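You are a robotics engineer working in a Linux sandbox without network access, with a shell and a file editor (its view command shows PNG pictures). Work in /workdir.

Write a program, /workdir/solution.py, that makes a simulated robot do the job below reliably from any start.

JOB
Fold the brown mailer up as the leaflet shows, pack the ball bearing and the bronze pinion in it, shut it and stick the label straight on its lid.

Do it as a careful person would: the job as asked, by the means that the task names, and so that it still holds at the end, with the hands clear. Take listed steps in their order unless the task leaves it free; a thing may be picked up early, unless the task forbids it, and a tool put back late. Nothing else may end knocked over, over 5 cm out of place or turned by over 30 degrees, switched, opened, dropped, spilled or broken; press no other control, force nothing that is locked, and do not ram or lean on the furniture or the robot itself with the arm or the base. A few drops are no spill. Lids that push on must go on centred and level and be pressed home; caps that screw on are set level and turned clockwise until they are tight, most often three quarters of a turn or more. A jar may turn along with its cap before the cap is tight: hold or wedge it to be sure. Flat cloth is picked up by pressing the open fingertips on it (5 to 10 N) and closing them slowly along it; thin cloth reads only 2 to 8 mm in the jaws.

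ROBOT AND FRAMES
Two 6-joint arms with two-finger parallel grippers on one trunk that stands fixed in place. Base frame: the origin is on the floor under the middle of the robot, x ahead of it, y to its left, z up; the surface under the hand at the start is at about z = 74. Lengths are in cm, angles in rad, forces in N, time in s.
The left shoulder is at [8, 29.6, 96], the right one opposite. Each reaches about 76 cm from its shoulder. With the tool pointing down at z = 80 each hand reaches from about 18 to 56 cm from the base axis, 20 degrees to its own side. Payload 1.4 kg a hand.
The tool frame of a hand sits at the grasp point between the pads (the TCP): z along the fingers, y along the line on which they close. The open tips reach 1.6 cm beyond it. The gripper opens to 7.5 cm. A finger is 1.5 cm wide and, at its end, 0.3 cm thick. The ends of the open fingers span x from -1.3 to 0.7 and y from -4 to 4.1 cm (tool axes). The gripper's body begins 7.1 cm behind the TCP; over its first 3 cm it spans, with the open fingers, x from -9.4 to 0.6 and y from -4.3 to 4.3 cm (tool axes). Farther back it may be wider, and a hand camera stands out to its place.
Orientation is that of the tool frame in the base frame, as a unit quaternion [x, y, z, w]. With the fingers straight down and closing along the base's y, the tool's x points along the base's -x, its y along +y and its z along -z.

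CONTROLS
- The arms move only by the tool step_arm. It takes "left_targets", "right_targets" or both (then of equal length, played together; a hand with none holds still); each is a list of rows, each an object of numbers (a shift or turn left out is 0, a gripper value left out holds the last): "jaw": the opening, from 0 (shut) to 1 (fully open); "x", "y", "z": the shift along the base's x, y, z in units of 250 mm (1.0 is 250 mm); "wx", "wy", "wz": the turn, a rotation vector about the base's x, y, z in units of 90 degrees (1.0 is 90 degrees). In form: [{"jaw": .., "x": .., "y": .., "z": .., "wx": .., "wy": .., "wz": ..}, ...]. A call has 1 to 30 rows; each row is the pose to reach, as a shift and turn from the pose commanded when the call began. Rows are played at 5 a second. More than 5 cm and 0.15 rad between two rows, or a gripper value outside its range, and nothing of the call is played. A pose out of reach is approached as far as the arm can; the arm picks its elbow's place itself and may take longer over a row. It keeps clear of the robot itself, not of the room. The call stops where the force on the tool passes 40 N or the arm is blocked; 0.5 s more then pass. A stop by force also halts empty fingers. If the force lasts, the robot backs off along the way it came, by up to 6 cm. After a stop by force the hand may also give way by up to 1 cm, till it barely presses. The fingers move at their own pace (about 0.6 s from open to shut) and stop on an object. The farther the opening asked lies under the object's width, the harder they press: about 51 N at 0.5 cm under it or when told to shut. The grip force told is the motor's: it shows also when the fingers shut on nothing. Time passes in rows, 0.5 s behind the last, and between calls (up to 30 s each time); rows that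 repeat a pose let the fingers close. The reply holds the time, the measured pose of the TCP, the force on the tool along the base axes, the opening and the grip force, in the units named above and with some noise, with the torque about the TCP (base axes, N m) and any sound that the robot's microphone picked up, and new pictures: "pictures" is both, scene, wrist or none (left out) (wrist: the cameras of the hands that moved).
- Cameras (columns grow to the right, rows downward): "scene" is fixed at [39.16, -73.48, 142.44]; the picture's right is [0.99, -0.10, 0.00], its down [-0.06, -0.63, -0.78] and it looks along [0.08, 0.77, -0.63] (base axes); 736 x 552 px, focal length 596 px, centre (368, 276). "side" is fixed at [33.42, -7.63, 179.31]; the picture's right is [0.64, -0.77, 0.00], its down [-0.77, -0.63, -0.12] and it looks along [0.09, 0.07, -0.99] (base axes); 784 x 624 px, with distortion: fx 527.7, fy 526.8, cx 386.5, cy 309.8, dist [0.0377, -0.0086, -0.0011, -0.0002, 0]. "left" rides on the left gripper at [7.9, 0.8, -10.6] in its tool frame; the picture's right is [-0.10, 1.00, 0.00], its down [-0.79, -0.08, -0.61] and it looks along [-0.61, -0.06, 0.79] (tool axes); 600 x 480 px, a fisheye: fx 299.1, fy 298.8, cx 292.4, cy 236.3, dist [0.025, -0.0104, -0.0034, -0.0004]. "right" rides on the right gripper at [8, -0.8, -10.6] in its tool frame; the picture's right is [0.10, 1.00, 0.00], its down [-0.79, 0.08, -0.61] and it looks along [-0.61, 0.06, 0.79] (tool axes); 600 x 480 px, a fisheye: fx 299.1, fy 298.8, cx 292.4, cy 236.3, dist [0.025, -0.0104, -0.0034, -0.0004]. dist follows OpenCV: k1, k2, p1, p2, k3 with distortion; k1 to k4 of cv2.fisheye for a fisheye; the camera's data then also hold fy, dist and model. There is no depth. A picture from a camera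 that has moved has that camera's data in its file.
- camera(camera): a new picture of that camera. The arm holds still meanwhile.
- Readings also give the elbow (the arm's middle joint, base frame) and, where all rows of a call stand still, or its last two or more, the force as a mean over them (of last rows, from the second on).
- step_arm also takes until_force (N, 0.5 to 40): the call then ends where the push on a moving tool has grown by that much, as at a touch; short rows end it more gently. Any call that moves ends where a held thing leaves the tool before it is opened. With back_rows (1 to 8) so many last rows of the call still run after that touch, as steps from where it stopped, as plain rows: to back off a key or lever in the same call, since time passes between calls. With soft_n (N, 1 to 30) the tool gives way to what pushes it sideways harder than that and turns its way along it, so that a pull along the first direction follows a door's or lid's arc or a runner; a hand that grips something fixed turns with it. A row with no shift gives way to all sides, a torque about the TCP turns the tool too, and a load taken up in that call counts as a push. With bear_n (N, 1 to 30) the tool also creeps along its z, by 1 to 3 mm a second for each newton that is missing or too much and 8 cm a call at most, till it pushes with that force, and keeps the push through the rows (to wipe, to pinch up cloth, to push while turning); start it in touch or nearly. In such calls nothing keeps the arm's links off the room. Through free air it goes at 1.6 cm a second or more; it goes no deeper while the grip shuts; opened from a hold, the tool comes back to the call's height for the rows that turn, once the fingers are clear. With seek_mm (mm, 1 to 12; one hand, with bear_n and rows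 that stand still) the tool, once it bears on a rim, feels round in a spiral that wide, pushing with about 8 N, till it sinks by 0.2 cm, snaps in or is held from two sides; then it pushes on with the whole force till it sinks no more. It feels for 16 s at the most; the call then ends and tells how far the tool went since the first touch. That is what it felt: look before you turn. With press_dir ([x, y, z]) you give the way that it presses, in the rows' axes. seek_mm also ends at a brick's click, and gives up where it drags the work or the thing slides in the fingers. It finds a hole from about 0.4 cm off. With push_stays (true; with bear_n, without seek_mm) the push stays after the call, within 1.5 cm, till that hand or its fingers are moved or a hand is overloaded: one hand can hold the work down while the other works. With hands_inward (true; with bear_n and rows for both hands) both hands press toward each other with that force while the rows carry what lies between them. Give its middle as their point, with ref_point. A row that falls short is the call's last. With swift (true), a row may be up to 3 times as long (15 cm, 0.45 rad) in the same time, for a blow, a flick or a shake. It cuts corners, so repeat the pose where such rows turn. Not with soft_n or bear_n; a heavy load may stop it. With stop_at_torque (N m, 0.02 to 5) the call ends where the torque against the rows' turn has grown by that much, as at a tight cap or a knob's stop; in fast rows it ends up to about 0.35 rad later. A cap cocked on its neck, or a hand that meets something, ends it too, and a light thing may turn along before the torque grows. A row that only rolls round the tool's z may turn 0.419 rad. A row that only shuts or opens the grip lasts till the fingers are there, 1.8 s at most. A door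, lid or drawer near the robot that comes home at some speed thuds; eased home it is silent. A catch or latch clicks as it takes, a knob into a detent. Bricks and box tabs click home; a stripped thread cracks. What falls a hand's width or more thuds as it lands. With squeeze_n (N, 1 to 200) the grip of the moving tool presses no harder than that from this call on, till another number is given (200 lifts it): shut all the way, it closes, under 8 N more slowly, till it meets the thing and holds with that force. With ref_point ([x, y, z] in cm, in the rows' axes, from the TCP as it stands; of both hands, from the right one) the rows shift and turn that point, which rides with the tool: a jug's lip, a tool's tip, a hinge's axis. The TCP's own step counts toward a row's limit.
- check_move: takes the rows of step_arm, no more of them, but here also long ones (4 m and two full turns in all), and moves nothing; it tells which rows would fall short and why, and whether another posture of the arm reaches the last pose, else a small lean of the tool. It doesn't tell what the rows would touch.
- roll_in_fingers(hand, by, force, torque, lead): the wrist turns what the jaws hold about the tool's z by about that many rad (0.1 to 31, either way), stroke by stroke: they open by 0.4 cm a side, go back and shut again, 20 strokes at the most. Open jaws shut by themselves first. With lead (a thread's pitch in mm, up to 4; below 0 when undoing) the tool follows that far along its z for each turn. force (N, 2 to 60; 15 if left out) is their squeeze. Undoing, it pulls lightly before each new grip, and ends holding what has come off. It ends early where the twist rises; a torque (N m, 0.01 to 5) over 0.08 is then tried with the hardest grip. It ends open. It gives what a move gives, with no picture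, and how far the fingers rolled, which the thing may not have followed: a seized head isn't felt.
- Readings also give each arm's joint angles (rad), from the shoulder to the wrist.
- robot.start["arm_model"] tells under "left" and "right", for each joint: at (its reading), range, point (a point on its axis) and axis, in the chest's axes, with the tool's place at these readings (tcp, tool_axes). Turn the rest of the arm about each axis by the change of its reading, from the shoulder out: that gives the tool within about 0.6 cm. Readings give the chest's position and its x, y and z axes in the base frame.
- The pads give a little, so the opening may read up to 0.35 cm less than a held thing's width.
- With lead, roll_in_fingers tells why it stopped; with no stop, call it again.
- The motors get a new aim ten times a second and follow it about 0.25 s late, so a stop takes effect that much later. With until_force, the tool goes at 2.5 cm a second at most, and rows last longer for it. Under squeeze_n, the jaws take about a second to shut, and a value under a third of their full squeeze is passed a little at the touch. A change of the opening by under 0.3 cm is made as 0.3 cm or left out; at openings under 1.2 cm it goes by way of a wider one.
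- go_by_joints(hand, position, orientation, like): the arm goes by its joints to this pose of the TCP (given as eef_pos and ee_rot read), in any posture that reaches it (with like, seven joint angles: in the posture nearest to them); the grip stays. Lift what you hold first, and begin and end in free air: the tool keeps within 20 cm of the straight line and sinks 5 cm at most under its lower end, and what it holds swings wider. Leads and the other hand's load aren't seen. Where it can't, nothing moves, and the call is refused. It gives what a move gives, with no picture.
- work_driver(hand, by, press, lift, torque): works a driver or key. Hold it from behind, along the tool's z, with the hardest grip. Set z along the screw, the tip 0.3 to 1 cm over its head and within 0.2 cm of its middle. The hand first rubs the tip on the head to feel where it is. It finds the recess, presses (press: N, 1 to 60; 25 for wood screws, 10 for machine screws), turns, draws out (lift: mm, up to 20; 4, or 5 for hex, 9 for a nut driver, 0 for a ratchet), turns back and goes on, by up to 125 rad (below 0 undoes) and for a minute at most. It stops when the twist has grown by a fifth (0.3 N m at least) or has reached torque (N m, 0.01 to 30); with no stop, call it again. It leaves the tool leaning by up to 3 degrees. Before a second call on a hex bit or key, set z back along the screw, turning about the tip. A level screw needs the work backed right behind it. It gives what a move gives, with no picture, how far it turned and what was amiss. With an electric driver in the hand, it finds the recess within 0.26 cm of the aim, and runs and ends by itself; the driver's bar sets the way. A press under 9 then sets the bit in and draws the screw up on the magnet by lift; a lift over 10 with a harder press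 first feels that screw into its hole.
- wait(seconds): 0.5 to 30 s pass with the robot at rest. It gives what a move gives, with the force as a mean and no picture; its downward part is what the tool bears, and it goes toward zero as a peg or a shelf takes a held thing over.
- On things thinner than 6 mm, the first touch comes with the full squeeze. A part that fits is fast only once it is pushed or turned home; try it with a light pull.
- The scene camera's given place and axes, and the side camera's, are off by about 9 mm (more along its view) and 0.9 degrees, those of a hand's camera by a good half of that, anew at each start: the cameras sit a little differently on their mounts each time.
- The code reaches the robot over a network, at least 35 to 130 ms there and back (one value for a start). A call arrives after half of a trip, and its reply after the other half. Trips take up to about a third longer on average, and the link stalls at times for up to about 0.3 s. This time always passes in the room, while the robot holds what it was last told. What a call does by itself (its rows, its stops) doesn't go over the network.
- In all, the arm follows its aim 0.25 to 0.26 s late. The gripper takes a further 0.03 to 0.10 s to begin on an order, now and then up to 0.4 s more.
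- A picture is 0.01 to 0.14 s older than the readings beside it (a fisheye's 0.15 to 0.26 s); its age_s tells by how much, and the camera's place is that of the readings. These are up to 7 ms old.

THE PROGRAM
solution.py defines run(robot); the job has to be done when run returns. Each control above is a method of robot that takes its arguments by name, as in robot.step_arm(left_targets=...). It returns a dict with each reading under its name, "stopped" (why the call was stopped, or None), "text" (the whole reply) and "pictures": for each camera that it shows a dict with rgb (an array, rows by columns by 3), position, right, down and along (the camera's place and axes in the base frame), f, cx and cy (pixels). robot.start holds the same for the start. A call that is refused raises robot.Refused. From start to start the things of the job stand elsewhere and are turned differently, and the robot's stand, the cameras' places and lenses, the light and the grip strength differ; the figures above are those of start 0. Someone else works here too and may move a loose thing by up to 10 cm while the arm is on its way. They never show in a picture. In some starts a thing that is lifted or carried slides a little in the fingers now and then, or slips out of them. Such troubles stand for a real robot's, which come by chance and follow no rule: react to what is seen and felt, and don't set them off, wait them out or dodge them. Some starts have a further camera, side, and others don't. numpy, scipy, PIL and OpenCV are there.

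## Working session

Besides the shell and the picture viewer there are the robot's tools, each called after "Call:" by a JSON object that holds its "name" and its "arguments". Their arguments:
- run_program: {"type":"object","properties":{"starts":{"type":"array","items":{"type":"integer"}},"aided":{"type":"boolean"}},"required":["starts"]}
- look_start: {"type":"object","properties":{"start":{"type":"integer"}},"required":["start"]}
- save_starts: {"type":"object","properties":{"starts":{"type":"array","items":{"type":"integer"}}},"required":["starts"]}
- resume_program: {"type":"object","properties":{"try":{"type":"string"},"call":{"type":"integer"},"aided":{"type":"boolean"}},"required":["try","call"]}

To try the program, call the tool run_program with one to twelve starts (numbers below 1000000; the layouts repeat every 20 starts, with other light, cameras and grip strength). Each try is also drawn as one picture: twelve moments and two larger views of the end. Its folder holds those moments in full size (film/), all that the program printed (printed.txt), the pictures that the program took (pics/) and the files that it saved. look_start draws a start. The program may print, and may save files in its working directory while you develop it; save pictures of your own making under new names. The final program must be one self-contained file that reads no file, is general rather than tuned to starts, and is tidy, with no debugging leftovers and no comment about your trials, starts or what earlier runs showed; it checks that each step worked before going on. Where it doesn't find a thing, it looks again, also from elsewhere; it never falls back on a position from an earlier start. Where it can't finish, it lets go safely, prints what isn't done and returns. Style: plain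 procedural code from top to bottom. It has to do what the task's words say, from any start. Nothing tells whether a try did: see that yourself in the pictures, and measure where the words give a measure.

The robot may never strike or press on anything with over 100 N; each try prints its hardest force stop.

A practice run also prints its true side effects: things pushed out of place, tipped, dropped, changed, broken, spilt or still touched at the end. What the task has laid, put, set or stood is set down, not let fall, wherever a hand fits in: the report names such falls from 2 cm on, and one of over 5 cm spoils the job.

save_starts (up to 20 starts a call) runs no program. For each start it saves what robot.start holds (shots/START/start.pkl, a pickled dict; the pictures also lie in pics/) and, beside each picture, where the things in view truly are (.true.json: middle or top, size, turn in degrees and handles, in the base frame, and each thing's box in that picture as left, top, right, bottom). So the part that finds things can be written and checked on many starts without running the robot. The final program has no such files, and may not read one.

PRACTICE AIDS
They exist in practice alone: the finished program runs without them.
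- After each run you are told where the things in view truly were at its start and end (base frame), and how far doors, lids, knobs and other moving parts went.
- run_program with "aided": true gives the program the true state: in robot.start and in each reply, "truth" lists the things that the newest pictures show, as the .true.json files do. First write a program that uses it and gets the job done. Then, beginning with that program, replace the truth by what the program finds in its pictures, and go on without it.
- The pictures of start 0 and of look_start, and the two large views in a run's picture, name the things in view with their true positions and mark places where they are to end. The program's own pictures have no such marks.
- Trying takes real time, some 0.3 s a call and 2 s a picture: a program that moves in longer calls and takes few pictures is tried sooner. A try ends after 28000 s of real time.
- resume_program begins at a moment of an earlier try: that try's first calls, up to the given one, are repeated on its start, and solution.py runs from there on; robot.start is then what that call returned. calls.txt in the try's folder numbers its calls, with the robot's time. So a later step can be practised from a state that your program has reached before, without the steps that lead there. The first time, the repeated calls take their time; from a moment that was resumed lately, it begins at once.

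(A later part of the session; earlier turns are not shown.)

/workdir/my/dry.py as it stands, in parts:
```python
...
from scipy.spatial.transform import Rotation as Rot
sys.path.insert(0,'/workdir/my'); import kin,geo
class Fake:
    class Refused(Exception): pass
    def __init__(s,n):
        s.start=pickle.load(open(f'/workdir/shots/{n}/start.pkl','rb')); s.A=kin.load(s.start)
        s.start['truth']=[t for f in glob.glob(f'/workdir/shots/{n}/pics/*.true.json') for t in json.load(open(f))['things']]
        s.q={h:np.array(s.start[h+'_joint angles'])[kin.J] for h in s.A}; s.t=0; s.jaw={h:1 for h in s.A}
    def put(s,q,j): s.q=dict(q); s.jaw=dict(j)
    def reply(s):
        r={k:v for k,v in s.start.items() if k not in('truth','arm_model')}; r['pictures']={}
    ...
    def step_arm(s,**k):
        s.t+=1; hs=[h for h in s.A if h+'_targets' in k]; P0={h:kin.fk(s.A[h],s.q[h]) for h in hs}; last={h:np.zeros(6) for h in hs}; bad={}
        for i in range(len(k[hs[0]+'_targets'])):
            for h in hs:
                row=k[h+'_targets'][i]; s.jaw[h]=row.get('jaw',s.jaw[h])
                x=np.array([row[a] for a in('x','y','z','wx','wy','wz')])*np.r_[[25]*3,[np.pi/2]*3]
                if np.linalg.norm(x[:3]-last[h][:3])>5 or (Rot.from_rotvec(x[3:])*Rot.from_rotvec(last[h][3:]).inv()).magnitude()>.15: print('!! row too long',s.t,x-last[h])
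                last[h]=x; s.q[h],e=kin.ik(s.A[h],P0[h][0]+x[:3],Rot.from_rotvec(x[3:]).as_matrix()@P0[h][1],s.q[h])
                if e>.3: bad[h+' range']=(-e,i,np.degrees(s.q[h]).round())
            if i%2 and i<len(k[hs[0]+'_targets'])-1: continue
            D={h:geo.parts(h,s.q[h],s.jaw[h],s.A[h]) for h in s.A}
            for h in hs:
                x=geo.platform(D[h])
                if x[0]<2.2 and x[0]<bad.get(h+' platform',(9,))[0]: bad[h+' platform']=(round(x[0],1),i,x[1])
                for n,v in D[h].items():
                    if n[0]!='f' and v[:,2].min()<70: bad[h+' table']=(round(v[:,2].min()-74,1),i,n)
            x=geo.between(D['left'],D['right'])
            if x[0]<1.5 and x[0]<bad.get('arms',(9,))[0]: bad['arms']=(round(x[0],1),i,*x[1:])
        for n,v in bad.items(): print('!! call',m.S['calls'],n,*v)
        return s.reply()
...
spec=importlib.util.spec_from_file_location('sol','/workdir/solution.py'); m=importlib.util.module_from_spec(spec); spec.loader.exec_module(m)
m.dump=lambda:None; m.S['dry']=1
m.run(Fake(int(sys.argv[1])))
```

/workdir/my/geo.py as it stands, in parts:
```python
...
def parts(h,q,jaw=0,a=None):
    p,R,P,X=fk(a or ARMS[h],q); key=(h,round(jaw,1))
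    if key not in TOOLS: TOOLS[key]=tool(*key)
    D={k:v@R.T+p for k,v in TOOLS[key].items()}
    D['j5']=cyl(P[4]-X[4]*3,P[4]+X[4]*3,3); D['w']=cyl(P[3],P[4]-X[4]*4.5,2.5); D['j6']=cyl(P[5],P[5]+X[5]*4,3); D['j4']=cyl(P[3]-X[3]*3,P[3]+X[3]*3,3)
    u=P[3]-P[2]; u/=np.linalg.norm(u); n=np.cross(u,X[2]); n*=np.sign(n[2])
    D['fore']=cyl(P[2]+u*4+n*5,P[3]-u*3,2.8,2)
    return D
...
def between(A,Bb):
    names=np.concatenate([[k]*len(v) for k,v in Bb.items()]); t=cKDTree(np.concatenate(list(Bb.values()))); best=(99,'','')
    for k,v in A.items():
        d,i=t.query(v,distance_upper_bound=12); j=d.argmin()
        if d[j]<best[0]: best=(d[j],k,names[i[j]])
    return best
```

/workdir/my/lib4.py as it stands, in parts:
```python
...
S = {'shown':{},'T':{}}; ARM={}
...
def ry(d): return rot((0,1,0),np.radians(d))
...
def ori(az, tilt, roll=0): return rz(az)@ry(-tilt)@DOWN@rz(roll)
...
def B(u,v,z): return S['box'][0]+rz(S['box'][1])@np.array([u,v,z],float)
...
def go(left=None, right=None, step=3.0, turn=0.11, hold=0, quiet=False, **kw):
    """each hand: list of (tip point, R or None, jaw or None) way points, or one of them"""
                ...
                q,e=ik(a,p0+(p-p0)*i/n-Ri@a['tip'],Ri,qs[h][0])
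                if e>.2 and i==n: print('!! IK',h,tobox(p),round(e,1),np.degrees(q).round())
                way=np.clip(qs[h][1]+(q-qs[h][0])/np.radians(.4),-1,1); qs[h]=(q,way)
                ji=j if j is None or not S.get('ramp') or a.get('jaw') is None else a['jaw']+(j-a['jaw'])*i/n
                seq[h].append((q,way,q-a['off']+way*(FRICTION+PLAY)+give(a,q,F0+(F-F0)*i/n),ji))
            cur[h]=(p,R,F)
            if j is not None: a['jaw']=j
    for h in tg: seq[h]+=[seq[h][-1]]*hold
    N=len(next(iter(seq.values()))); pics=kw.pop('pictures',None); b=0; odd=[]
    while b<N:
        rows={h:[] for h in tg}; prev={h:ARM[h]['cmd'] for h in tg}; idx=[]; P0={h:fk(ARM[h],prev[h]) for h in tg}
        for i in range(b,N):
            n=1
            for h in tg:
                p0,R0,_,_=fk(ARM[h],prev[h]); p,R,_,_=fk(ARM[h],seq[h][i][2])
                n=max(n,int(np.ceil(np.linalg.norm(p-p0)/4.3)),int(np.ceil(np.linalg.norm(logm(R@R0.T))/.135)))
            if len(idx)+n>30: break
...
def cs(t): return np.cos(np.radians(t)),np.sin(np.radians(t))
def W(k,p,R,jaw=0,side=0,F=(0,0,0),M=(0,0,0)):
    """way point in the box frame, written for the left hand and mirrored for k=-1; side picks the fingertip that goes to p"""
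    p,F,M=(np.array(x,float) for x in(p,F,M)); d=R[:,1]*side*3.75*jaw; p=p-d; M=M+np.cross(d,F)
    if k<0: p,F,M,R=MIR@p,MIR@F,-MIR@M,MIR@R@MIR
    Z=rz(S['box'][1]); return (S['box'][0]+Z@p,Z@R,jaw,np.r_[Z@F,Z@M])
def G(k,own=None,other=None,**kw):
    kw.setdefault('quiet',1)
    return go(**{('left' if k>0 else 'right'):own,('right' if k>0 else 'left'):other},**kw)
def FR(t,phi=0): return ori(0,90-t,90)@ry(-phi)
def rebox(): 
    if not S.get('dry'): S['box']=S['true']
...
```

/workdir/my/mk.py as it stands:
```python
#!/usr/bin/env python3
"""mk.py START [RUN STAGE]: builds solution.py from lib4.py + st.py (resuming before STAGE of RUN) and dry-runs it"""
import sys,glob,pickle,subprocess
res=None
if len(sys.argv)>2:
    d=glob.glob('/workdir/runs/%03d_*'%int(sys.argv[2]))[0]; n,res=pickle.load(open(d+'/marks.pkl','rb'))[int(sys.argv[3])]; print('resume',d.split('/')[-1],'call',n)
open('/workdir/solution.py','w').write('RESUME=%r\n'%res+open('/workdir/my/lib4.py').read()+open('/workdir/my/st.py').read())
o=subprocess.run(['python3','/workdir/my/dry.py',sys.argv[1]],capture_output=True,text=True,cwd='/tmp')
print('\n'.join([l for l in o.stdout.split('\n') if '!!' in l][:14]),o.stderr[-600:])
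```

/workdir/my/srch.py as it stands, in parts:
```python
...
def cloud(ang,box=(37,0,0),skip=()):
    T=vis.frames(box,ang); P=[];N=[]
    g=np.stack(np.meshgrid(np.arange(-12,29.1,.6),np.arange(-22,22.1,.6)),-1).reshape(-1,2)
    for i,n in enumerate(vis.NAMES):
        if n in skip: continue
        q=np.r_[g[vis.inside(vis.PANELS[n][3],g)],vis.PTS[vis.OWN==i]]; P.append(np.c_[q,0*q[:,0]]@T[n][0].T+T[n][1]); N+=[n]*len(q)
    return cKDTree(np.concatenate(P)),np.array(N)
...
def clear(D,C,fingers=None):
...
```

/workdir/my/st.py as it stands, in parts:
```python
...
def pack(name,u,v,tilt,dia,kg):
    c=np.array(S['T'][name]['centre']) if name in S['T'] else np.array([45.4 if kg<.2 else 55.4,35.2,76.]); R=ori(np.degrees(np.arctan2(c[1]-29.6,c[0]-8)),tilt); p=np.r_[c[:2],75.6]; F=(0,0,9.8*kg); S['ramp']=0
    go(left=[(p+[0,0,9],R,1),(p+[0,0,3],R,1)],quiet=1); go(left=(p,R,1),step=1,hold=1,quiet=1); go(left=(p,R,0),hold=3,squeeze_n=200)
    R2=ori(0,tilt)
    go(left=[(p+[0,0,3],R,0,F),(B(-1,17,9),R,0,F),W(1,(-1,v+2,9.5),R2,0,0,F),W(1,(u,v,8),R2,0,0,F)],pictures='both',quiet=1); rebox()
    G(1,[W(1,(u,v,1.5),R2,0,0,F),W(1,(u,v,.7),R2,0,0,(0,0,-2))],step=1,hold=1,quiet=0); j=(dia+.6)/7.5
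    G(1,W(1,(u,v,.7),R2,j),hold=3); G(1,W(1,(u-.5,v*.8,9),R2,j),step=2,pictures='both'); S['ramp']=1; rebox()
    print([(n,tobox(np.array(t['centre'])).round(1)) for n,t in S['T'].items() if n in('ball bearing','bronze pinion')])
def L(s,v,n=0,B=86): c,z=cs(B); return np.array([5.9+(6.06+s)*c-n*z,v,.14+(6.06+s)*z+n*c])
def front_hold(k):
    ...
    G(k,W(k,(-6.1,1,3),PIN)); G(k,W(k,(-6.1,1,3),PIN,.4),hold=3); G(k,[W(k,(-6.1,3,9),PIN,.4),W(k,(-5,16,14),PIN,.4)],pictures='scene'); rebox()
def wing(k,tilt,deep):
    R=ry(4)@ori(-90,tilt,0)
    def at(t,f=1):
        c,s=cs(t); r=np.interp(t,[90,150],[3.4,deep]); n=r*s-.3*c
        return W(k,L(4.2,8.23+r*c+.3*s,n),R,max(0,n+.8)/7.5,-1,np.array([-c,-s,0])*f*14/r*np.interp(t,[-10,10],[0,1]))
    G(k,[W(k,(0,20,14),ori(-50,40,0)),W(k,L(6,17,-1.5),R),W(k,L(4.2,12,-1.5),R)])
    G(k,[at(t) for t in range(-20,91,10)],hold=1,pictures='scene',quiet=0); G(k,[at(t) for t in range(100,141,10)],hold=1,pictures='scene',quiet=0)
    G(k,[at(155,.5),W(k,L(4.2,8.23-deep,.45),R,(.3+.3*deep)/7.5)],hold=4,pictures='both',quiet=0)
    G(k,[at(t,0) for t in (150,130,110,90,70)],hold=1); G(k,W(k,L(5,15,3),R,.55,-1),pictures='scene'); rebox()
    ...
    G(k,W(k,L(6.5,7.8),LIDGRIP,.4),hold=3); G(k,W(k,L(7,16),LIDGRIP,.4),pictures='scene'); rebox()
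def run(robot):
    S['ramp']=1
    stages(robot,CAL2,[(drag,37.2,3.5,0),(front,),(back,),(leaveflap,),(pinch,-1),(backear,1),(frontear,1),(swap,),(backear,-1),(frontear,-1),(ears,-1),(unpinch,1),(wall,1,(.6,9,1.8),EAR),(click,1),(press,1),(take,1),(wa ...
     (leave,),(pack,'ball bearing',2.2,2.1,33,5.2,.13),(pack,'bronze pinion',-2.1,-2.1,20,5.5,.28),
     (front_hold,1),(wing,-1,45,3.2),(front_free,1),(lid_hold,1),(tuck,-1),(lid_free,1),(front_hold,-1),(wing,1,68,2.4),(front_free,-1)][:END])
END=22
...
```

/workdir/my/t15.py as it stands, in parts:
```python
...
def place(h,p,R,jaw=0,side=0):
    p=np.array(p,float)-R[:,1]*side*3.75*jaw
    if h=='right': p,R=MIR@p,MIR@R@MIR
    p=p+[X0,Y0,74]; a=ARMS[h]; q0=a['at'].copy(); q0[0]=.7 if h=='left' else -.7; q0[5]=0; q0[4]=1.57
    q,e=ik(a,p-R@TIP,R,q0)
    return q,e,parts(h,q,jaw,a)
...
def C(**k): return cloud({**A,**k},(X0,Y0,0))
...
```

View /workdir/runs/044_start2/film.png

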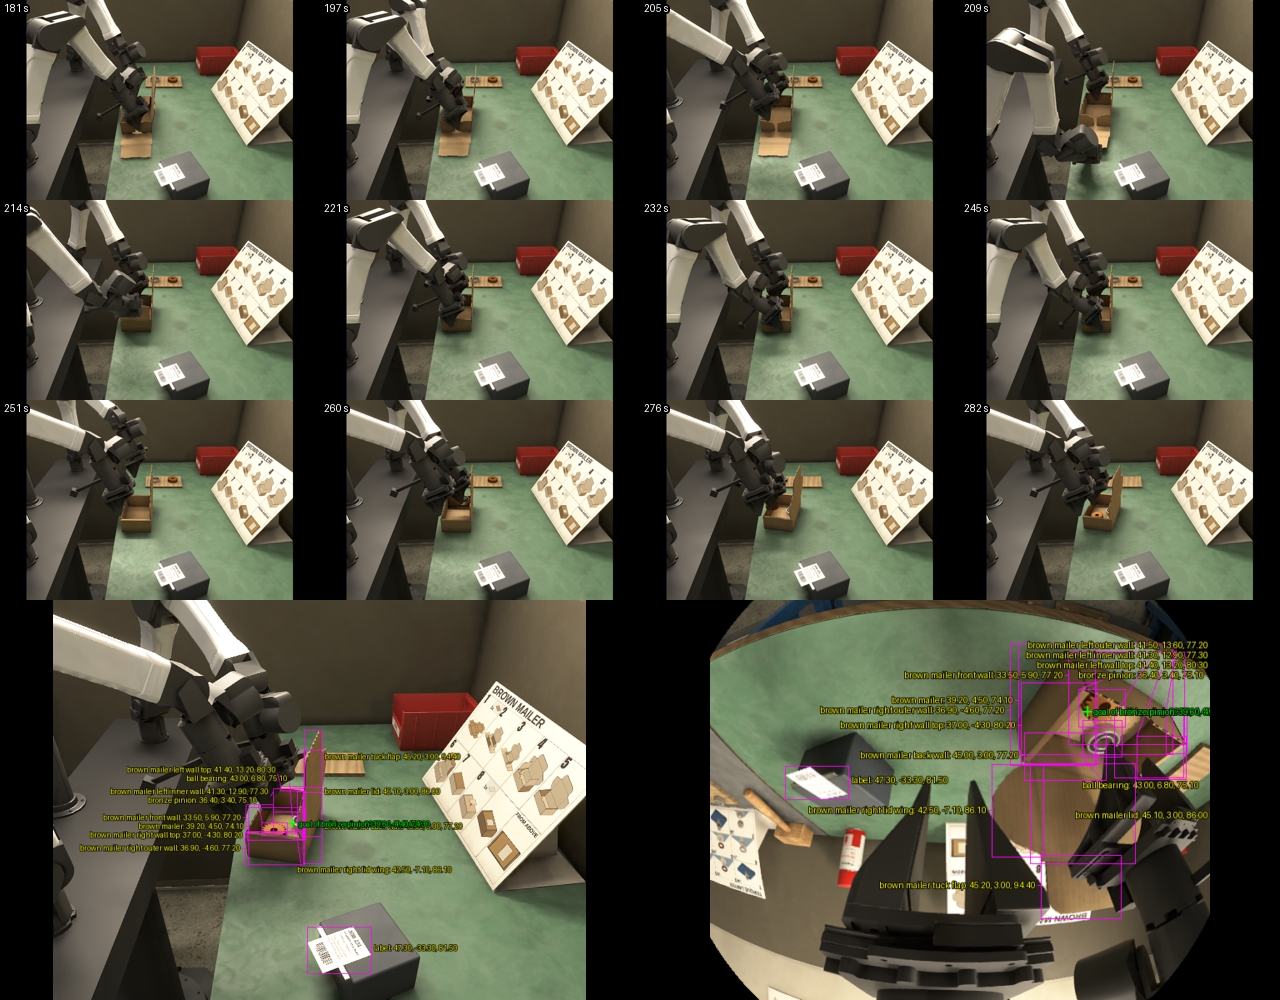

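```bash
cd /workdir
python3 - <<'E'
s=open('my/dry.py').read()
s=s.replace("import kin,geo","import kin,geo,srch")
s=s.replace("            x=geo.between(","""            if m.S['stage']>=19:
                key=str((m.S.get('model'),m.S['box']))
                if key not in CL: CL[key]=srch.cloud({**BOX,**m.S.get('model',{})},(*m.S['box'][0][:2],m.S['box'][1]))
                for h in hs:
                    for n,v in D[h].items():
                        if n in('fm','fp'): continue
                        d,j=CL[key][0].query(v,distance_upper_bound=3); a=d.argmin()
                        if d[a]<min(1.3,bad.get(h+' box',(9,))[0]): bad[h+' box']=(round(d[a],1),i,n,CL[key][1][j[a]])
            x=geo.between(""")
s=s.replace("class Fake:","CL={}; BOX=dict(F=90,B=89,lfe=90,rfe=90,lbe=90,rbe=90,lo=90,lt=90,li=90,ro=90,rt=90,ri=90)\nclass Fake:")
open('my/dry.py','w').write(s)
E
python3 my/mk.py 2 44 19; cat my/vis.py
```

```text
resume 044_start2 call 105
!! call 111 left box 0.3 14 plate tuck
!! call 112 left box 0.6 6 plate LID
!! call 113 left box 0.9 3 plate LID
!! call 114 left box 0.8 0 plate LID
!! call 115 left box 0.1 0 plate tuck
!! call 118 left box 0.8 12 plate tuck 
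import cv2,numpy as np,pickle
from kin import *
TABLE=74.0; CARD=0.28
def mirror(p): return [(u,-v) for u,v in p[::-1]]
def both(p): return p+mirror(p)
def make_panels():
    P={'base':(None,None,None,both([(-5.9,9.33),(5.9,9.33)])),
       'F':('base',(-5.9,0),(0,1),both([(-11.0,0.01),(-11.3,.8),(-12.0,1.15),(-12.0,9),(-5.9,9)])),
       'B':('base',(5.9,0),(0,-1),both([(5.9,9),(11.96,9)])),
       'LID':('B',(11.96,0),(0,-1),both([(11.96,8.23),(23.4,8.23)])),
       'tuck':('LID',(23.4,0),(0,-1),both([(23.4,7.7),(26.7,7.7),(27.8,7.4),(28.6,6.6),(28.9,5.5)]))}
    side={'fe':('F',9,[(-11.8,9),(-11.6,12),(-10.2,14.3),(-6.2,14.3),(-6.2,9)]),
          'be':('B',9,[(6.2,9),(6.2,14.3),(10.2,14.3),(11.6,12),(11.8,9)]),
          'o':('base',9.33,[(-6,9.33),(-6,15.44),(6,15.44),(6,9.33)]),
          't':('*o',15.44,[(-5.65,15.44),(-5.65,16.11),(5.65,16.11),(5.65,15.44)]),
          'i':('*t',16.11,[(-5.65,16.11),(-5.3,22.0),(5.3,22.0),(5.65,16.11)]),
          'w':('LID',8.23,[(12.3,8.23),(12.9,9.8),(14.3,11.4),(17.1,13.4),(21.1,13.4),(22.8,8.23)])}
    for s,k in (('l',1),('r',-1)):
        for n,(par,v,poly) in side.items():
            P[s+n]=(par.replace('*',s),(0,k*v),(k,0),poly if k>0 else mirror(poly))
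    return P
PANELS=make_panels(); NAMES=list(PANELS)
def frames(box,ang):
    """panel -> (R,t) taking flat coords (mid-plane z=0) to the world"""
    T={'base':(rz(box[2]),np.array([box[0],box[1],TABLE+CARD/2]))}
    for n,(par,pt,ax,_) in PANELS.items():
        if par:
            R,t=T[par]; H=rot((*ax,0),np.radians(ang.get(n,0))); p=np.array([*pt,0.])
            T[n]=(R@H,t+R@(p-H@p))
    return T
def camera(pic):
    c=dict(pic); c['R']=Rot.from_matrix(np.array([pic['right'],pic['down'],pic['along']]).T).as_matrix(); c['p']=np.array(pic['position'],float); return c
def project(c,P):
    d=(P-c['p'])@c['R']; x,y,z=d[...,0],d[...,1],d[...,2]
    if c.get('model')=='fisheye':
        r=np.maximum(np.hypot(x,y),1e-9); t=np.arctan2(r,z); k=c['dist']; s=t*(1+k[0]*t**2+k[1]*t**4+k[2]*t**6+k[3]*t**8)/r; s=np.where(t<1.25,s,1e3); x=x*s;y=y*s
    else:
        x=x/z;y=y/z
        if 'dist' in c:
            k=c['dist']; r2=x*x+y*y; s=1+k[0]*r2+k[1]*r2*r2+k[4]*r2**3
            x,y=x*s+2*k[2]*x*y+k[3]*(r2+2*x*x),y*s+k[2]*(r2+2*y*y)+2*k[3]*x*y
    return np.stack([c['cx']+c['f']*x,c['cy']+c.get('fy',c['f'])*y],-1)
def inside(poly,q):
    a=np.array(poly); b=np.roll(a,-1,0); x=q[...,0,None]; y=q[...,1,None]
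    return (((a[:,1]>y)!=(b[:,1]>y))&(x<a[:,0]+(y-a[:,1])*(b[:,0]-a[:,0])/(b[:,1]-a[:,1]+1e-12))).sum(-1)%2==1
def outline(step=0.5):
    pts=[];nrm=[];own=[];seg=[]
    for n,(_,_,_,poly) in PANELS.items():
        a=np.array(poly,float)
        for k,(p,q) in enumerate(zip(a,np.roll(a,-1,0))):
            L=np.linalg.norm(q-p); m=int(round(L/step))
            for i in range(m): pts.append(p+(q-p)*(i+.5)/m); nrm.append(np.array([-(q-p)[1],(q-p)[0]])/L); own.append(NAMES.index(n)); seg.append(k)
    return np.array(pts),np.array(nrm),np.array(own),np.array(seg)
PTS,NRM,OWN,SEG=outline()
FREE=~np.any([inside(p[3],PTS+NRM*d) for p in PANELS.values() for d in (.05,.5)],0)
def sample(im,q): 
    q=np.asarray(q,'f4'); return cv2.remap(im,q.reshape(len(q),-1,2),None,cv2.INTER_LINEAR).reshape(q.shape[:-1]+im.shape[2:])
def fit_flat(pic,box,verbose=False,reach=(30,20,12,8,5,3,3,2,2),c=None):
    c=c or camera(pic); im=cv2.GaussianBlur(pic['rgb'].astype('f4'),(0,0),.8)
    rg=(im[...,0]-im[...,1])/(im[...,0]+im[...,1]+20); gb=(im[...,1]-im[...,2])/(im[...,1]+im[...,2]+20)
    R,t=frames(box,{})['base']; k=np.where(FREE)[0]
    P=np.c_[PTS[k],np.full(len(k),CARD/2)]@R.T+t; N=np.c_[NRM[k],np.zeros(len(k))]@R.T; D=np.cross(N,[0,0,1])
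    for r in reach:
        q=project(c,P); d=project(c,P+.01*D)-q; n=np.c_[-d[:,1],d[:,0]]; n/=np.linalg.norm(n,axis=1)[:,None]+1e-12
        n*=np.sign(((project(c,P+.01*N)-q)*n).sum(1))[:,None]
        s=np.arange(-r-6,r+6.1,.5); Q=q[:,None]+s[:,None]*n[:,None]
        red=np.log(sample(im[...,0].copy(),Q)+15); h=sample(rg,Q); lum=sample(im[...,1].copy(),Q)
        g=(red[:,10:-14]-red[:,14:-10]); ok=(h[:,6:-18]>.02)&(np.minimum(h[:,24:],h[:,20:-4])<-.03)&(lum[:,6:-18]>70)
        sc=np.where(ok,g,0)*np.exp(-.5*(s[12:-12]/r)**2); j=sc.argmax(1); i=np.arange(len(j)); good=(sc[i,j]>.08)&(j>0)&(j<g.shape[1]-1)
        j=np.clip(j,1,g.shape[1]-2); den=g[i,j-1]-2*g[i,j]+g[i,j+1]; e=s[12:-12][j]+np.clip(.25*(g[i,j-1]-g[i,j+1])/np.minimum(den,-1e-6),-.5,.5)
        G=np.stack([((project(c,P+.01*a)-q)*n).sum(1)/.01 for a in np.eye(3)],1)
        Jm=-np.c_[G,np.cross(P-c['p'],G)]; x=np.zeros(6)
        for _ in range(6):
            res=e-Jm@x; w=good/(1+(res/max(r/5,.5))**2)
            x=np.linalg.solve((Jm.T*w)@Jm+np.diag([3,3,3,300,300,300.])*r/5,(Jm.T*w)@e)
        c['p']=c['p']+x[:3]; c['R']=Rot.from_rotvec(x[3:]).as_matrix()@c['R']
    res=e-Jm@x; good&=np.abs(res)<4
    return c,dict(n=good.sum(),rms=np.median(np.abs(res[good])) if good.any() else 9,k=k[good],cm=(res/((G*N).sum(1)))[good],q=(q+e[:,None]*n)[good],w=((G*N).sum(1))[good])
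def draw(pic,c,box,ang={},col=(255,0,0),sc=1):
    o=cv2.resize(pic['rgb'][...,::-1].copy(),None,fx=sc,fy=sc,interpolation=cv2.INTER_CUBIC); T=frames(box,ang)
    for i,n in enumerate(NAMES):
        for q in project(c,np.c_[PTS[OWN==i],np.full((OWN==i).sum(),CARD/2)]@T[n][0].T+T[n][1]):
            if abs(q).max()<2000: cv2.circle(o,tuple(np.round(((q+.5)*sc-.5)*16).astype(int)),12,col,-1,cv2.LINE_AA,4)
    return o
```

```bash
cd /workdir; python3 - <<'E'
s=open('my/st.py').read()
s=s.replace("(B(-1,17,9),R,0,F),W(1,(-1,v+2,9.5),R2,0,0,F),W(1,(u,v,8),R2,0,0,F)]","(B(u-1.5,20,9),R,0,F),W(1,(u-1.5,v+2,9),R2,0,0,F),W(1,(u-.5,v,7.5),R2,0,0,F)]")
s=s.replace("go(left=[(p+[0,0,9],R,1),","go(left=[W(1,(-3,20,10),R,1),(p+[0,0,9],R,1),")
s=s.replace("2.2,2.1,33,5.2","1.9,2.3,42,5.2").replace("-2.1,-2.1,20,5.5","-1.6,-2.3,23,5.5").replace("END=22","END=25")
s=s.replace("def L(s,v,n=0,B=86)","def L(s,v,n=0,B=89)").replace("ry(4)@","ry(1)@")
s=s.replace("W(1,(u-.5,v*.8,9),R2,j)","[W(1,(u-.3,v*.8,4),R2,j),W(1,(u-1.5,v*.8,9),R2,j)]")
open('my/st.py','w').write(s)
E
python3 my/mk.py 2 44 19
```

```text
resume 044_start2 call 105
!! call 112 left box 0.3 8 plate F
!! call 113 left box 1.1 3 plate F
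!! call 119 left box 1.1 8 plate F
!! call 125 left box 0.2 2 plate lo
!! call 127 right box 0.8 12 plate tuck
!! call 128 right box 0.1 2 plate tuck
!! call 129 right box 0.2 2 plate rw
!! call 130 right box 0.4 0 plate rw
!! call 132 left box 1.0 0 plate li 
```

```bash
cd /workdir; python3 - <<'E'
s=open('my/dry.py').read()
a=s.index("            if m.S['stage']>=19:"); b=s.index("            x=geo.between(")
s=s[:a]+s[b:]
s=s.replace("m.dump=lambda:None;","""def hook(seq):
    if m.S['stage']<19: return
    key=str((m.S.get('model'),m.S['box']))
    if key not in CL: CL[key]=srch.cloud({**BOX,**m.S.get('model',{})},(*m.S['box'][0][:2],m.S['box'][1]))
    for h,rows in seq.items():
        w=(9,)
        for i,(q,_,_,j) in enumerate(rows):
            for n,v in geo.parts(h,q,j or 0,m.ARM[h]).items():
                if n in('fm','fp'): continue
                d,k=CL[key][0].query(v,distance_upper_bound=3); a=d.argmin()
                if d[a]<w[0]: w=(round(d[a],1),i,n,CL[key][1][k[a]])
        if w[0]<1.3: print('!! call',m.S['calls']+1,h,'box',*w)
m.S['hook']=hook
m.dump=lambda:None;""")
open('my/dry.py','w').write(s)
s=open('my/lib4.py').read()
s=s.replace("    N=len(next(iter(seq.values())));","    if 'hook' in S: S['hook'](seq)\n    N=len(next(iter(seq.values())));")
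open('my/lib4.py','w').write(s)
E
python3 my/mk.py 2 44 19
```

```text
resume 044_start2 call 105
!! call 127 right box 0.7 11 plate tuck
!! call 128 right box 0.2 1 plate tuck
!! call 129 right box 0.1 1 plate rw
!! call 130 right box 0.1 0 plate rw 
```

```bash
cd /workdir; cat > my/t17.py <<'E'
from t15 import *
import t15
def LL(s,v,n=0): return L(s,v,n,89)
for h,o in(('right','left'),('left','right')):
  O=place(o,(-6.1,1,3),FR(87,38))[2]
  for tk in (0,52):
    for tilt,roll,s0 in ((45,-180,4.5),(52,-180,4.5),(45,-180,6),(57,0,4.2),(68,0,4.2)):
        out=[]
        for t in (0,45,90,135,172):
            cc,ss=cs(t); r=np.interp(t,[90,150],[3.4,3]); n=r*ss-.4*cc
            q,e,D=place(h,LL(s0,8.23+r*cc+.4*ss,n),ry(1)@ori(-90,tilt,roll),max(0,n+.7)/7.5,-1 if roll==0 else 1)
            c=clear(D,C(B=89,tuck=tk,**{h[0]+'w':t})); x=between(D,O)
            fd=min(np.linalg.norm(np.maximum(np.c_[41-v[:,0],v[:,1]+19,v[:,2]-81.7],0),axis=1).min() for v in D.values())
            out.append(f"{'IK!'*int(e>.1)}{c[0]:.1f}{c[1] if c[0]<1.5 else ''}/{x[0]:.0f}/{fd:.0f}")
        print(h,tk,tilt,roll,s0,np.degrees(q).round().astype(int),*out)
E
cd my; python3 t17.py
```

```text
right 0 45 -180 4.5 [ 17  36 106  22  47 114] 4.0/99/1 4.7/12/1 5.1/9/2 3.5/8/4 2.5/9/4
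right 0 52 -180 4.5 [ 16  38 108  15  40 115] 4.4/99/0 5.2/12/0 6.3/9/1 4.2/9/3 3.2/9/3
right 0 45 -180 6 [ 17  35 105  25  47 114] 4.8/99/3 5.4/11/3 5.8/9/3 3.6/8/5 2.6/9/5
right 0 57 0 4.2 [ 21  32 105  14  38 -54] 4.1/99/1 4.7/11/1 3.0/9/1 1.0plate-tuck/7/1 0.5plate-tuck/8/1
right 0 68 0 4.2 [ 18  33 112  -3  28 -48] 4.7/99/0 5.5/12/0 5.1/9/0 2.9/8/0 1.9/9/0
right 52 45 -180 4.5 [ 17  36 106  22  47 114] 4.0/99/1 4.7/12/1 5.8/9/2 3.5/8/4 2.5/9/4
right 52 52 -180 4.5 [ 16  38 108  15  40 115] 4.4/99/0 5.2/12/0 6.5/9/1 4.2/9/3 3.2/9/3
right 52 45 -180 6 [ 17  35 105  25  47 114] 4.8/99/3 5.4/11/3 5.8/9/3 3.6/8/5 2.6/9/5
right 52 57 0 4.2 [ 21  32 105  14  38 -54] 4.1/99/1 4.7/11/1 3.8/9/1 1.8/7/1 1.1plate-tuck/8/1
right 52 68 0 4.2 [ 18  33 112  -3  28 -48] 4.7/99/0 5.5/12/0 5.5/9/0 3.4/8/0 2.5/9/0
left 0 45 -180 4.5 [  8  36 106  30  45 102] 4.0/99/33 4.7/12/33 5.1/9/30 3.5/8/28 2.5/9/27
left 0 52 -180 4.5 [  7  38 108  26  38 101] 4.4/99/33 5.2/12/33 6.3/9/30 4.2/9/28 3.2/9/27
left 0 45 -180 6 [  8  34 106  33  45 102] 4.8/99/34 5.4/11/33 5.8/9/31 3.6/8/28 2.6/9/27
left 0 57 0 4.2 [ 13  30 106  25  35 -67] 4.1/99/33 4.7/11/33 3.0/9/30 1.0plate-tuck/7/28 0.4plate-tuck/8/27
left 0 68 0 4.2 [ 10  32 111  15  24 -65] 4.7/99/34 5.5/12/33 5.1/9/31 2.9/8/28 1.9/9/27
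left 52 45 -180 4.5 [  8  36 106  30  45 102] 4.0/99/33 4.7/12/33 5.8/9/30 3.5/8/28 2.5/9/27
left 52 52 -180 4.5 [  7  38 108  26  38 101] 4.4/99/33 5.2/12/33 6.5/9/30 4.2/9/28 3.2/9/27
left 52 45 -180 6 [  8  34 106  33  45 102] 4.8/99/34 5.4/11/33 5.8/9/31 3.6/8/28 2.6/9/27
left 52 57 0 4.2 [ 13  30 106  25  35 -67] 4.1/99/33 4.7/11/33 3.8/9/30 1.8/7/28 1.1plate-tuck/8/27
left 52 68 0 4.2 [ 10  32 111  15  24 -65] 4.7/99/34 5.5/12/33 5.5/9/31 3.4/8/28 2.4/9/27
```

```bash
cd /workdir
python3 - <<'E'
s=open('my/st.py').read()
a=s.index("def wing("); b=s.index("def run(")
s=s[:a]+'''def wing(k,deep=3):
    R=ry(1)@ori(-90,41,-172); s0=4.6
    def at(t,f=1):
        c,s=cs(t); r=np.interp(t,[90,150],[3.4,deep]); n=r*s-.3*c
        return W(k,L(s0,8.23+r*c+.3*s,n),R,max(0,n+.8)/7.5,1,np.array([-c,-s,0])*f*14/r*np.interp(t,[-10,10],[0,1]))
    G(k,[W(k,(0,20,16),ori(-50,35,-100)),W(k,L(9,16,-1.5),R),W(k,L(s0,12,-1.5),R)])
    G(k,[at(t) for t in range(-20,91,10)],hold=1,pictures='scene',quiet=0); G(k,[at(t) for t in range(100,141,10)],hold=1,pictures='scene',quiet=0)
    G(k,[at(155,.5),W(k,L(s0,8.23-deep,.45),R,(.3+.3*deep)/7.5)],hold=4,pictures='both',quiet=0)
    G(k,[at(t,0) for t in (150,130,110,90,70)],hold=1); G(k,[W(k,L(7,15,3),R,.55,1),W(k,(0,20,16),ori(-50,35,-100))],pictures='scene'); rebox(); S.setdefault('model',{})['lr'[k<0]+'w']=90
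def T2(al,th,r,v,n=.3):
    a=np.array([-cs(al)[0],0,cs(al)[1]]); c,s=cs(al-th); return np.array([5.9,v,6.2])+11.44*a+r*np.array([-c,0,s])+n*np.array([s,0,c])
def lid(k=-1):
    S['model']=dict(lw=90,rw=90)
    def R(al): return FR(np.interp(al,[0,45,90],[65,95,105]),np.interp(al,[0,45,90],[25,40,50]))
    def at(al,f=1):
        c,s=cs(al); r=np.interp(al,[40,95],[2,3.8]); return W(k,T2(al,0,r,2),R(al),0,0,np.array([-s,0,-c])*f*np.interp(al,[75,92],[1.7,0]))
    G(k,[W(k,(4,17,22),R(95)),W(k,T2(99,0,5,14),R(95)),at(98)])
    for A in (range(95,64,-5),range(60,29,-5),range(25,4,-5)):
        S['model']['LID']=90-A[-1]; G(k,[at(a) for a in A],hold=1,pictures='scene',quiet=0)
    rebox(); G(k,W(k,T2(3,0,3.9,2),R(0),0,0,(0,0,-1.5)),[W(-k,(0,16,14),HOLD),W(-k,(4.5,4.5,10),HOLD),W(-k,(4.5,4.5,6.5),HOLD),W(-k,(4.5,4.5,6.3),HOLD,0,0,(0,0,-10))],hold=1,pictures='scene',quiet=0)
HOLD=ori(-60,35,-45)
def tuck(k=-1):
    def at(al,th,T=0):
        c,s=cs(al-th); return W(k,T2(al,th,3.9,2,.25),FR(np.interp(th,[0,60,100],[65,50,40]),25),0,0,-np.array([s,0,c])*min(5.5,1.5+th/4)+T*np.array([-c,0,s]))
    G(k,[at(*x) for x in((1,5),(0,15),(0,25),(1,35),(2,45),(4,55),(7,65))],hold=1,pictures='scene',quiet=0)
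    G(k,[at(*x) for x in((11,73,-.5),(16,82,-1),(22,91,-1),(28,99,-.5),(32,105,0),(33,111,.5))],hold=1,pictures='scene',quiet=0)
    G(k,[at(*x) for x in((30,112,1),(27,112,1),(24,111,1.5),(21,110,1.5))],hold=1,pictures='scene',quiet=0)
    G(k,[W(k,(-8,2,8),FR(40,25)),W(k,(-8,2,14),FR(65,25))],pictures='scene')
def home(k=-1):
    R=FR(70,25)
    G(k,[W(k,(-4,2,12),R),W(k,(-4.3,2,6.3),R,0,0,(0,0,-3))],step=1,hold=1,pictures='scene',quiet=0)
    G(k,W(k,(-4.3,2,6.2),R,0,0,(0,0,-10)),hold=2,pictures='scene',quiet=0)
    G(k,[W(k,(-4.3,2,9),R),W(k,(-4,14,16),R)],[W(-k,(4.5,4.5,9),HOLD),W(-k,(0,16,16),HOLD)],pictures='scene')
'''+s[b:]
a=s.index("     (front_hold,1),(wing"); b=s.index("END=25")
s=s[:a]+"     (front_hold,1),(wing,-1),(front_free,1),(front_hold,-1),(wing,1),(front_free,-1),(lid,),(tuck,),(home,)][:END])\n"+s[b:]
s=s.replace("END=25","END=99").replace("1.9,2.3,42,5.2","1.9,2.3,42,5.2")
open('my/st.py','w').write(s)
E
python3 my/mk.py 2 44 19
```

```text
resume 044_start2 call 105
!! call 128 right box 0.2 5 plate rw
!! call 129 right box 0.3 5 plate rw
!! call 130 right box 0.3 1 plate rw
!! call 142 left box 0.2 5 plate lw
!! call 143 left box 0.3 5 plate lw
!! call 144 left box 0.3 1 plate lw 
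```

Call:
{"name": "resume_program", "arguments": {"try": "044_start2", "call": 105, "aided": true}}

```text
start 2: the program ran to its end; ended at 361 s after 49 calls; force stops 0; side effects: rp box lid is still touched; rp box flap is still touched; picture: runs/045_start2/film.png
truly, at the start (base frame, cm): brown mailer middle [43.0, -0.7, 74.1], turned -83.0 degrees; ball bearing middle [45.4, 35.4, 76.0], turned -93.0 degrees; brown mailer inside top [43.4, -0.7, 74.3], turned -83.0 degrees; bronze pinion middle [55.4, 35.0, 76.0], turned -93.0 degrees; label middle [47.3, -33.3, 81.5], turned -70.0 degrees; brown mailer right front ear middle [35.6, -13.3, 74.1], turned to -0.0 degrees (shut 90.0, open 0.0); brown mailer front wall middle [34.1, -1.8, 74.1], turned to 0.0 degrees (shut 90.0, open 0.0); brown mailer right outer wall middle [44.4, -13.0, 74.1], turned to -0.0 degrees (shut 90.0, open 0.0); brown mailer right wall top middle [44.8, -16.4, 74.1], turned to 0.0 degrees (shut 90.0, open 0.0); brown mailer right inner wall middle [45.2, -19.7, 74.1], turned to 0.0 degrees (shut 90.0, open 0.0); brown mailer left front ear middle [32.9, 9.8, 74.1], turned to -0.0 degrees (shut 90.0, open 0.0); brown mailer right back ear middle [53.1, -11.2, 74.1], turned to 0.0 degrees (shut 90.0, open 0.0); brown mailer back wall middle [51.9, 0.3, 74.1], turned to -0.0 degrees (shut 90.0, open 0.0); brown mailer left outer wall middle [41.5, 11.6, 74.1], turned to -0.0 degrees (shut 90.0, open 0.0); label feeder middle [51.5, -31.7, 77.7], turned -70.0 degrees; brown mailer left wall top middle [41.1, 15.0, 74.1], turned to 0.0 degrees (shut 90.0, open 0.0)
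truly, at the end (base frame, cm): brown mailer middle [36.3, 3.7, 74.1], turned -94.0 degrees; ball bearing middle [38.4, 6.3, 75.1], turned -106.0 degrees; brown mailer inside top [36.7, 3.6, 74.3], turned -94.0 degrees; bronze pinion middle [34.3, 2.2, 75.1], turned -104.0 degrees; label middle [47.3, -33.3, 81.5], turned -70.0 degrees; brown mailer tuck flap middle [28.2, 4.2, 79.3], turned to 28.3 degrees (shut 90.0, open 0.0); brown mailer left wall top middle [36.9, 12.7, 80.2], turned to 92.1 degrees (shut 90.0, open 0.0); brown mailer front wall middle [30.4, 4.1, 77.2], turned to 90.4 degrees (shut 90.0, open 0.0); brown mailer left lid wing middle [36.9, 13.8, 81.5], turned to -27.8 degrees (shut 90.0, open 0.0); brown mailer lid middle [36.3, 3.7, 80.4], turned to 87.2 degrees (shut 90.0, open 0.0); brown mailer left inner wall middle [36.9, 12.3, 77.2], turned to 87.2 degrees (shut 90.0, open 0.0); brown mailer left outer wall middle [36.9, 13.0, 77.2], turned to 89.5 degrees (shut 90.0, open 0.0); brown mailer back wall middle [42.1, 3.3, 77.2], turned to 91.3 degrees (shut 90.0, open 0.0); brown mailer right front ear middle [32.4, -5.1, 77.1], turned to 89.5 degrees (shut 90.0, open 0.0); brown mailer right wall top middle [35.7, -5.3, 80.2], turned to 94.9 degrees (shut 90.0, open 0.0); brown mailer right inner wall middle [35.7, -5.0, 77.2], turned to 85.1 degrees (shut 90.0, open 0.0)
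truly, parts that move: brown mailer right front ear turns from 90 (shut) to 0 (open) degrees: -0 at the start, -0 to 93.3 on the way, 89.5 at the end; brown mailer front wall turns from 90 (shut) to 0 (open) degrees: 0 at the start, 0 to 91 on the way, 90.4 at the end; brown mailer right outer wall turns from 90 (shut) to 0 (open) degrees: -0 at the start, -0 to 90.4 on the way, 89.5 at the end; brown mailer right wall top turns from 90 (shut) to 0 (open) degrees: 0 at the start, 0 to 99.2 on the way, 94.9 at the end; brown mailer right inner wall turns from 90 (shut) to 0 (open) degrees: 0 at the start, 0 to 109 on the way, 85.1 at the end; brown mailer left front ear turns from 90 (shut) to 0 (open) degrees: -0 at the start, -0 to 90 on the way, 89.5 at the end; brown mailer right back ear turns from 90 (shut) to 0 (open) degrees: 0 at the start, 0 to 92.7 on the way, 89.5 at the end; brown mailer back wall turns from 90 (shut) to 0 (open) degrees: -0 at the start, -0 to 91.3 on the way, 91.3 at the end
== 19 leave @ 105
   TRUE [37.0, 3.6, 74.1] -4 t0 
== 20 pack ball bearing @ 107
110 l [ 6.2 32.3  1.6] got [ 5.9 32.3  1.4] F [-0.1, -0.2, 2.6] 5.1
   TRUE [37.0, 3.6, 74.1] -4 t0 
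112 l [1.9 2.3 0.7] got [1.4 2.6 0.4] F [-1.3, 1.0, 4.3] 5.1
   TRUE [37.0, 3.6, 74.1] -4 t0 
[('ball bearing', array([1.8, 2.7, 1.1])), ('bronze pinion', array([16.2, 32.5,  2. ]))]
== 21 pack bronze pinion @ 114
117 l [16.2 32.5  1.6] got [15.8 32.5  1.3] F [0.4, -0.3, 0.8] 5.42
   TRUE [37.0, 3.6, 74.1] -4 t0 
119 l [-1.6 -2.3  0.7] got [-2.2 -1.9  0.5] F [-1.1, 1.1, 3.3] 5.42
   TRUE [37.0, 3.6, 74.1] -4 t0 
[('ball bearing', array([1.8, 2.7, 1.1])), ('bronze pinion', array([-1.9, -1.6,  1.1]))]
== 22 front_hold 1 @ 121
125 l [-6.1  1.   3. ] got [-6.3  1.2  2.6] F [0.3, -0.5, 13.4] 0.21
== 23 wing -1 @ 125
127 r [ 4.8 -8.3 11. ] got [ 6.7 -8.6 11.7] F [3.8, -4.6, -0.1] 4.2
   TRUE [36.8, 3.6, 74.4] -4 t3 rw=16 LID=8 
128 r [ 5.4 -5.9 10.9] got [ 7.9 -5.5 12.3] F [-0.6, -2.5, 0.5] 2.96
   TRUE [36.8, 3.6, 74.3] -4 t1 rw=8 
129 r [ 5.6 -5.2 10.8] got [ 6.8 -5.2 11.5] F [0.7, -1.4, 2.0] 1.15
   TRUE [36.8, 3.6, 74.2] -4 t0 B=91 
   TRUE [36.6, 3.5, 74.2] -5 t0 F=87 rw=6 LID=1 
== 24 front_free 1 @ 131
   TRUE [36.6, 3.5, 74.1] -5 t0 F=89 
== 25 front_hold -1 @ 134
138 r [-6.1 -1.   3. ] got [-6.4 -1.4  2.6] F [-0.1, 0.2, 13.4] 0.21
== 26 wing 1 @ 138
141 l [ 4.8  8.3 11. ] got [ 6.   7.6 12.1] F [6.8, 2.2, -0.9] 4.2
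   TRUE [36.4, 3.5, 74.5] -5 t3 F=91 lw=9 LID=14 
142 l [ 5.4  5.9 10.9] got [ 7.6  5.4 12.5] F [-2.2, 0.2, 0.6] 2.98
   TRUE [36.4, 3.5, 74.3] -5 t1 F=89 lw=3 LID=9 
143 l [ 5.6  5.2 10.8] got [ 6.8  5.1 11.7] F [1.3, 1.0, 2.2] 1.22
   TRUE [36.4, 3.5, 74.2] -5 t0 
   TRUE [36.3, 3.7, 74.2] -4 t0 lw=1 LID=5 
== 27 front_free -1 @ 145
   TRUE [36.3, 3.7, 74.1] -4 t0 
== 28 lid @ 148
150 r [ 0.1 -2.  19.2] got [-0.1 -1.8 19.4] F [3.7, 0.7, 1.2]
   TRUE [36.3, 3.7, 74.1] -4 t0 tuck=2 LID=25 
151 r [-5.6 -2.  13.2] got [-5.4 -1.8 13.5] F [1.4, 0.4, 1.1]
   TRUE [36.3, 3.7, 74.1] -4 t0 LID=58 rw=-4 rt=94 lw=-8 ri=85 
152 r [-7.5 -2.   7.7] got [-7.4 -1.6  7.8] F [-0.3, 0.2, 3.1]
   TRUE [36.3, 3.7, 74.1] -4 t0 LID=84 rw=-22 lw=-25 
153 l [4.5 4.5 6.3] got [4.2 4.8 6.2] F [-0.6, 1.0, 12.4]
153 r [-9.4 -2.   7.3] got [-9.1 -2.   7.4] F [1.1, -1.2, 1.5]
   TRUE [36.3, 3.7, 74.1] -4 t0 lw=-27 LID=86 rw=-24 
== 29 tuck @ 153
["right hand out of reach, approached as far as the arm can: row 3 (row 3: the arm would meet the robot's body; short by 0.5 cm and 0.035 rad)"]
```

```bash
cd /workdir; python3 my/mont.py 45 scene "-12:" 4 0.5 2>&1 | tail -3; cat my/mont.py; cat my/kin.py
```

```text
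/workdir/runs/045_start2 21
(828, 1472, 3)
#!/usr/bin/env python3
"""mont.py RUN CAM [sel] [cols] [scale] [crop x0,y0,x1,y1] [gamma] -> my/a.png ; RUN = number or 'last'; CAM regex; sel python slice or list"""
import sys,glob,os,re,cv2,numpy as np
out='/workdir/my/a.png'
if os.path.exists(out): os.remove(out)
a=sys.argv[1:]+[None]*7
runs=sorted(glob.glob('/workdir/runs/*'),key=lambda p:int(os.path.basename(p).split('_')[0]))
run=runs[int(a[0].replace('last','-1'))] if a[0][0] in 'l-' else [r for r in runs if int(os.path.basename(r).split('_')[0])==int(a[0])][0]
if a[1]=='film': fs=sorted(glob.glob(run+'/film/*.png'))
elif a[1].startswith('own'): fs=sorted(f for f in glob.glob(run+'/**/*.jpg',recursive=True) if re.search(a[1][3:],os.path.basename(f)))
else: fs=sorted(f for f in glob.glob(run+'/pics/*.png') if re.search(a[1],os.path.basename(f)))
print(run,len(fs))
if a[2] and a[2]!='-':
    fs=eval('fs[%s]'%a[2]) if ':' in a[2] else [fs[int(k)] for k in a[2].split(',')]
cols=int(a[3] or 3); sc=float(a[4] or 1); g=float(a[6] or 1)
ims=[]
for f in fs:
    im=cv2.imread(f)
    if re.search('pics/.*(left|right)',f): im=im[::-1,::-1].copy()
    if a[5] and a[5]!='-':
        x0,y0,x1,y1=map(int,a[5].split(',')); im=im[y0:y1,x0:x1]
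    im=cv2.resize(im,None,fx=sc,fy=sc,interpolation=cv2.INTER_CUBIC if sc>1 else cv2.INTER_AREA)
    im=(255*(im/255.)**g).astype(np.uint8)
    cv2.putText(im,os.path.basename(f)[:-4],(4,16),0,.5,(0,255,255),1); ims.append(im)
H=max(i.shape[0] for i in ims); W=max(i.shape[1] for i in ims)
M=np.zeros((H*((len(ims)+cols-1)//cols),W*cols,3),np.uint8)
for k,im in enumerate(ims): M[k//cols*H:k//cols*H+im.shape[0],k%cols*W:k%cols*W+im.shape[1]]=im
cv2.imwrite(out,M); print(M.shape)
import numpy as np, pickle
from scipy.spatial.transform import Rotation as Rot
np.set_printoptions(precision=2, suppress=True, linewidth=200)
DOWN = np.diag([-1.0, 1.0, -1.0])
def rot(a, t):
    K = np.array([[0,-a[2],a[1]],[a[2],0,-a[0]],[-a[1],a[0],0]])
    return np.eye(3)+np.sin(t)*K+(1-np.cos(t))*K@K
def rz(d): return rot((0,0,1),np.radians(d))
def ry(d): return rot((0,1,0),np.radians(d))
def rx(d): return rot((1,0,0),np.radians(d))
def ori(az, tilt, roll=0): return rz(az)@ry(-tilt)@DOWN@rz(roll)
J=[0,1,3,4,5,6]
def load(start):
    A={}
    for h in ('left','right'):
        m=start['arm_model'][h]; c=np.array(start['chest position'])
        ax=np.array(m['axis'])[J]; ax/=np.linalg.norm(ax,axis=1)[:,None]
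        A[h]=dict(at=np.array(m['at'])[J],rng=np.array(m['range'])[J],pt=np.array(m['point'])[J]+c,ax=ax,tcp=np.array(m['tcp'])+c,R=Rot.from_matrix(np.array(m['tool_axes']).T).as_matrix())
    return A
def fk(a,q):
    R=np.eye(3); t=np.zeros(3); P=[];X=[]
    for i in range(6):
        P.append(R@a['pt'][i]+t); X.append(R@a['ax'][i])
        Ri=rot(a['ax'][i],q[i]-a['at'][i]); t=t+R@(a['pt'][i]-Ri@a['pt'][i]); R=R@Ri
    return R@a['tcp']+t, R@a['R'], np.array(P), np.array(X)
def ik(a,p,R,q0=None,it=60):
    q=a['at'].copy() if q0 is None else np.array(q0,float)
    for _ in range(it):
        pp,RR,P,X=fk(a,q)
        e=np.r_[p-pp,20*Rot.from_matrix(R@RR.T).as_rotvec()]
        if np.linalg.norm(e)<1e-2: break
        Jm=np.vstack([np.cross(X,pp-P).T,20*X.T])
        d=np.linalg.solve(Jm.T@Jm+1.0*np.eye(6),Jm.T@e); d*=min(1,.4/np.abs(d).max())
        q=np.clip(q+d,a['rng'][:,0],a['rng'][:,1])
    return q,np.linalg.norm(e)
ARMS=load(pickle.load(open('/workdir/shots/0/start.pkl','rb')))
```

```bash
cd /workdir; python3 my/mont.py 45 scene 6,7,8,17,18,20 3 1.1 130,100,530,460 .8
```

```text
/workdir/runs/045_start2 21
(792, 1320, 3)
```

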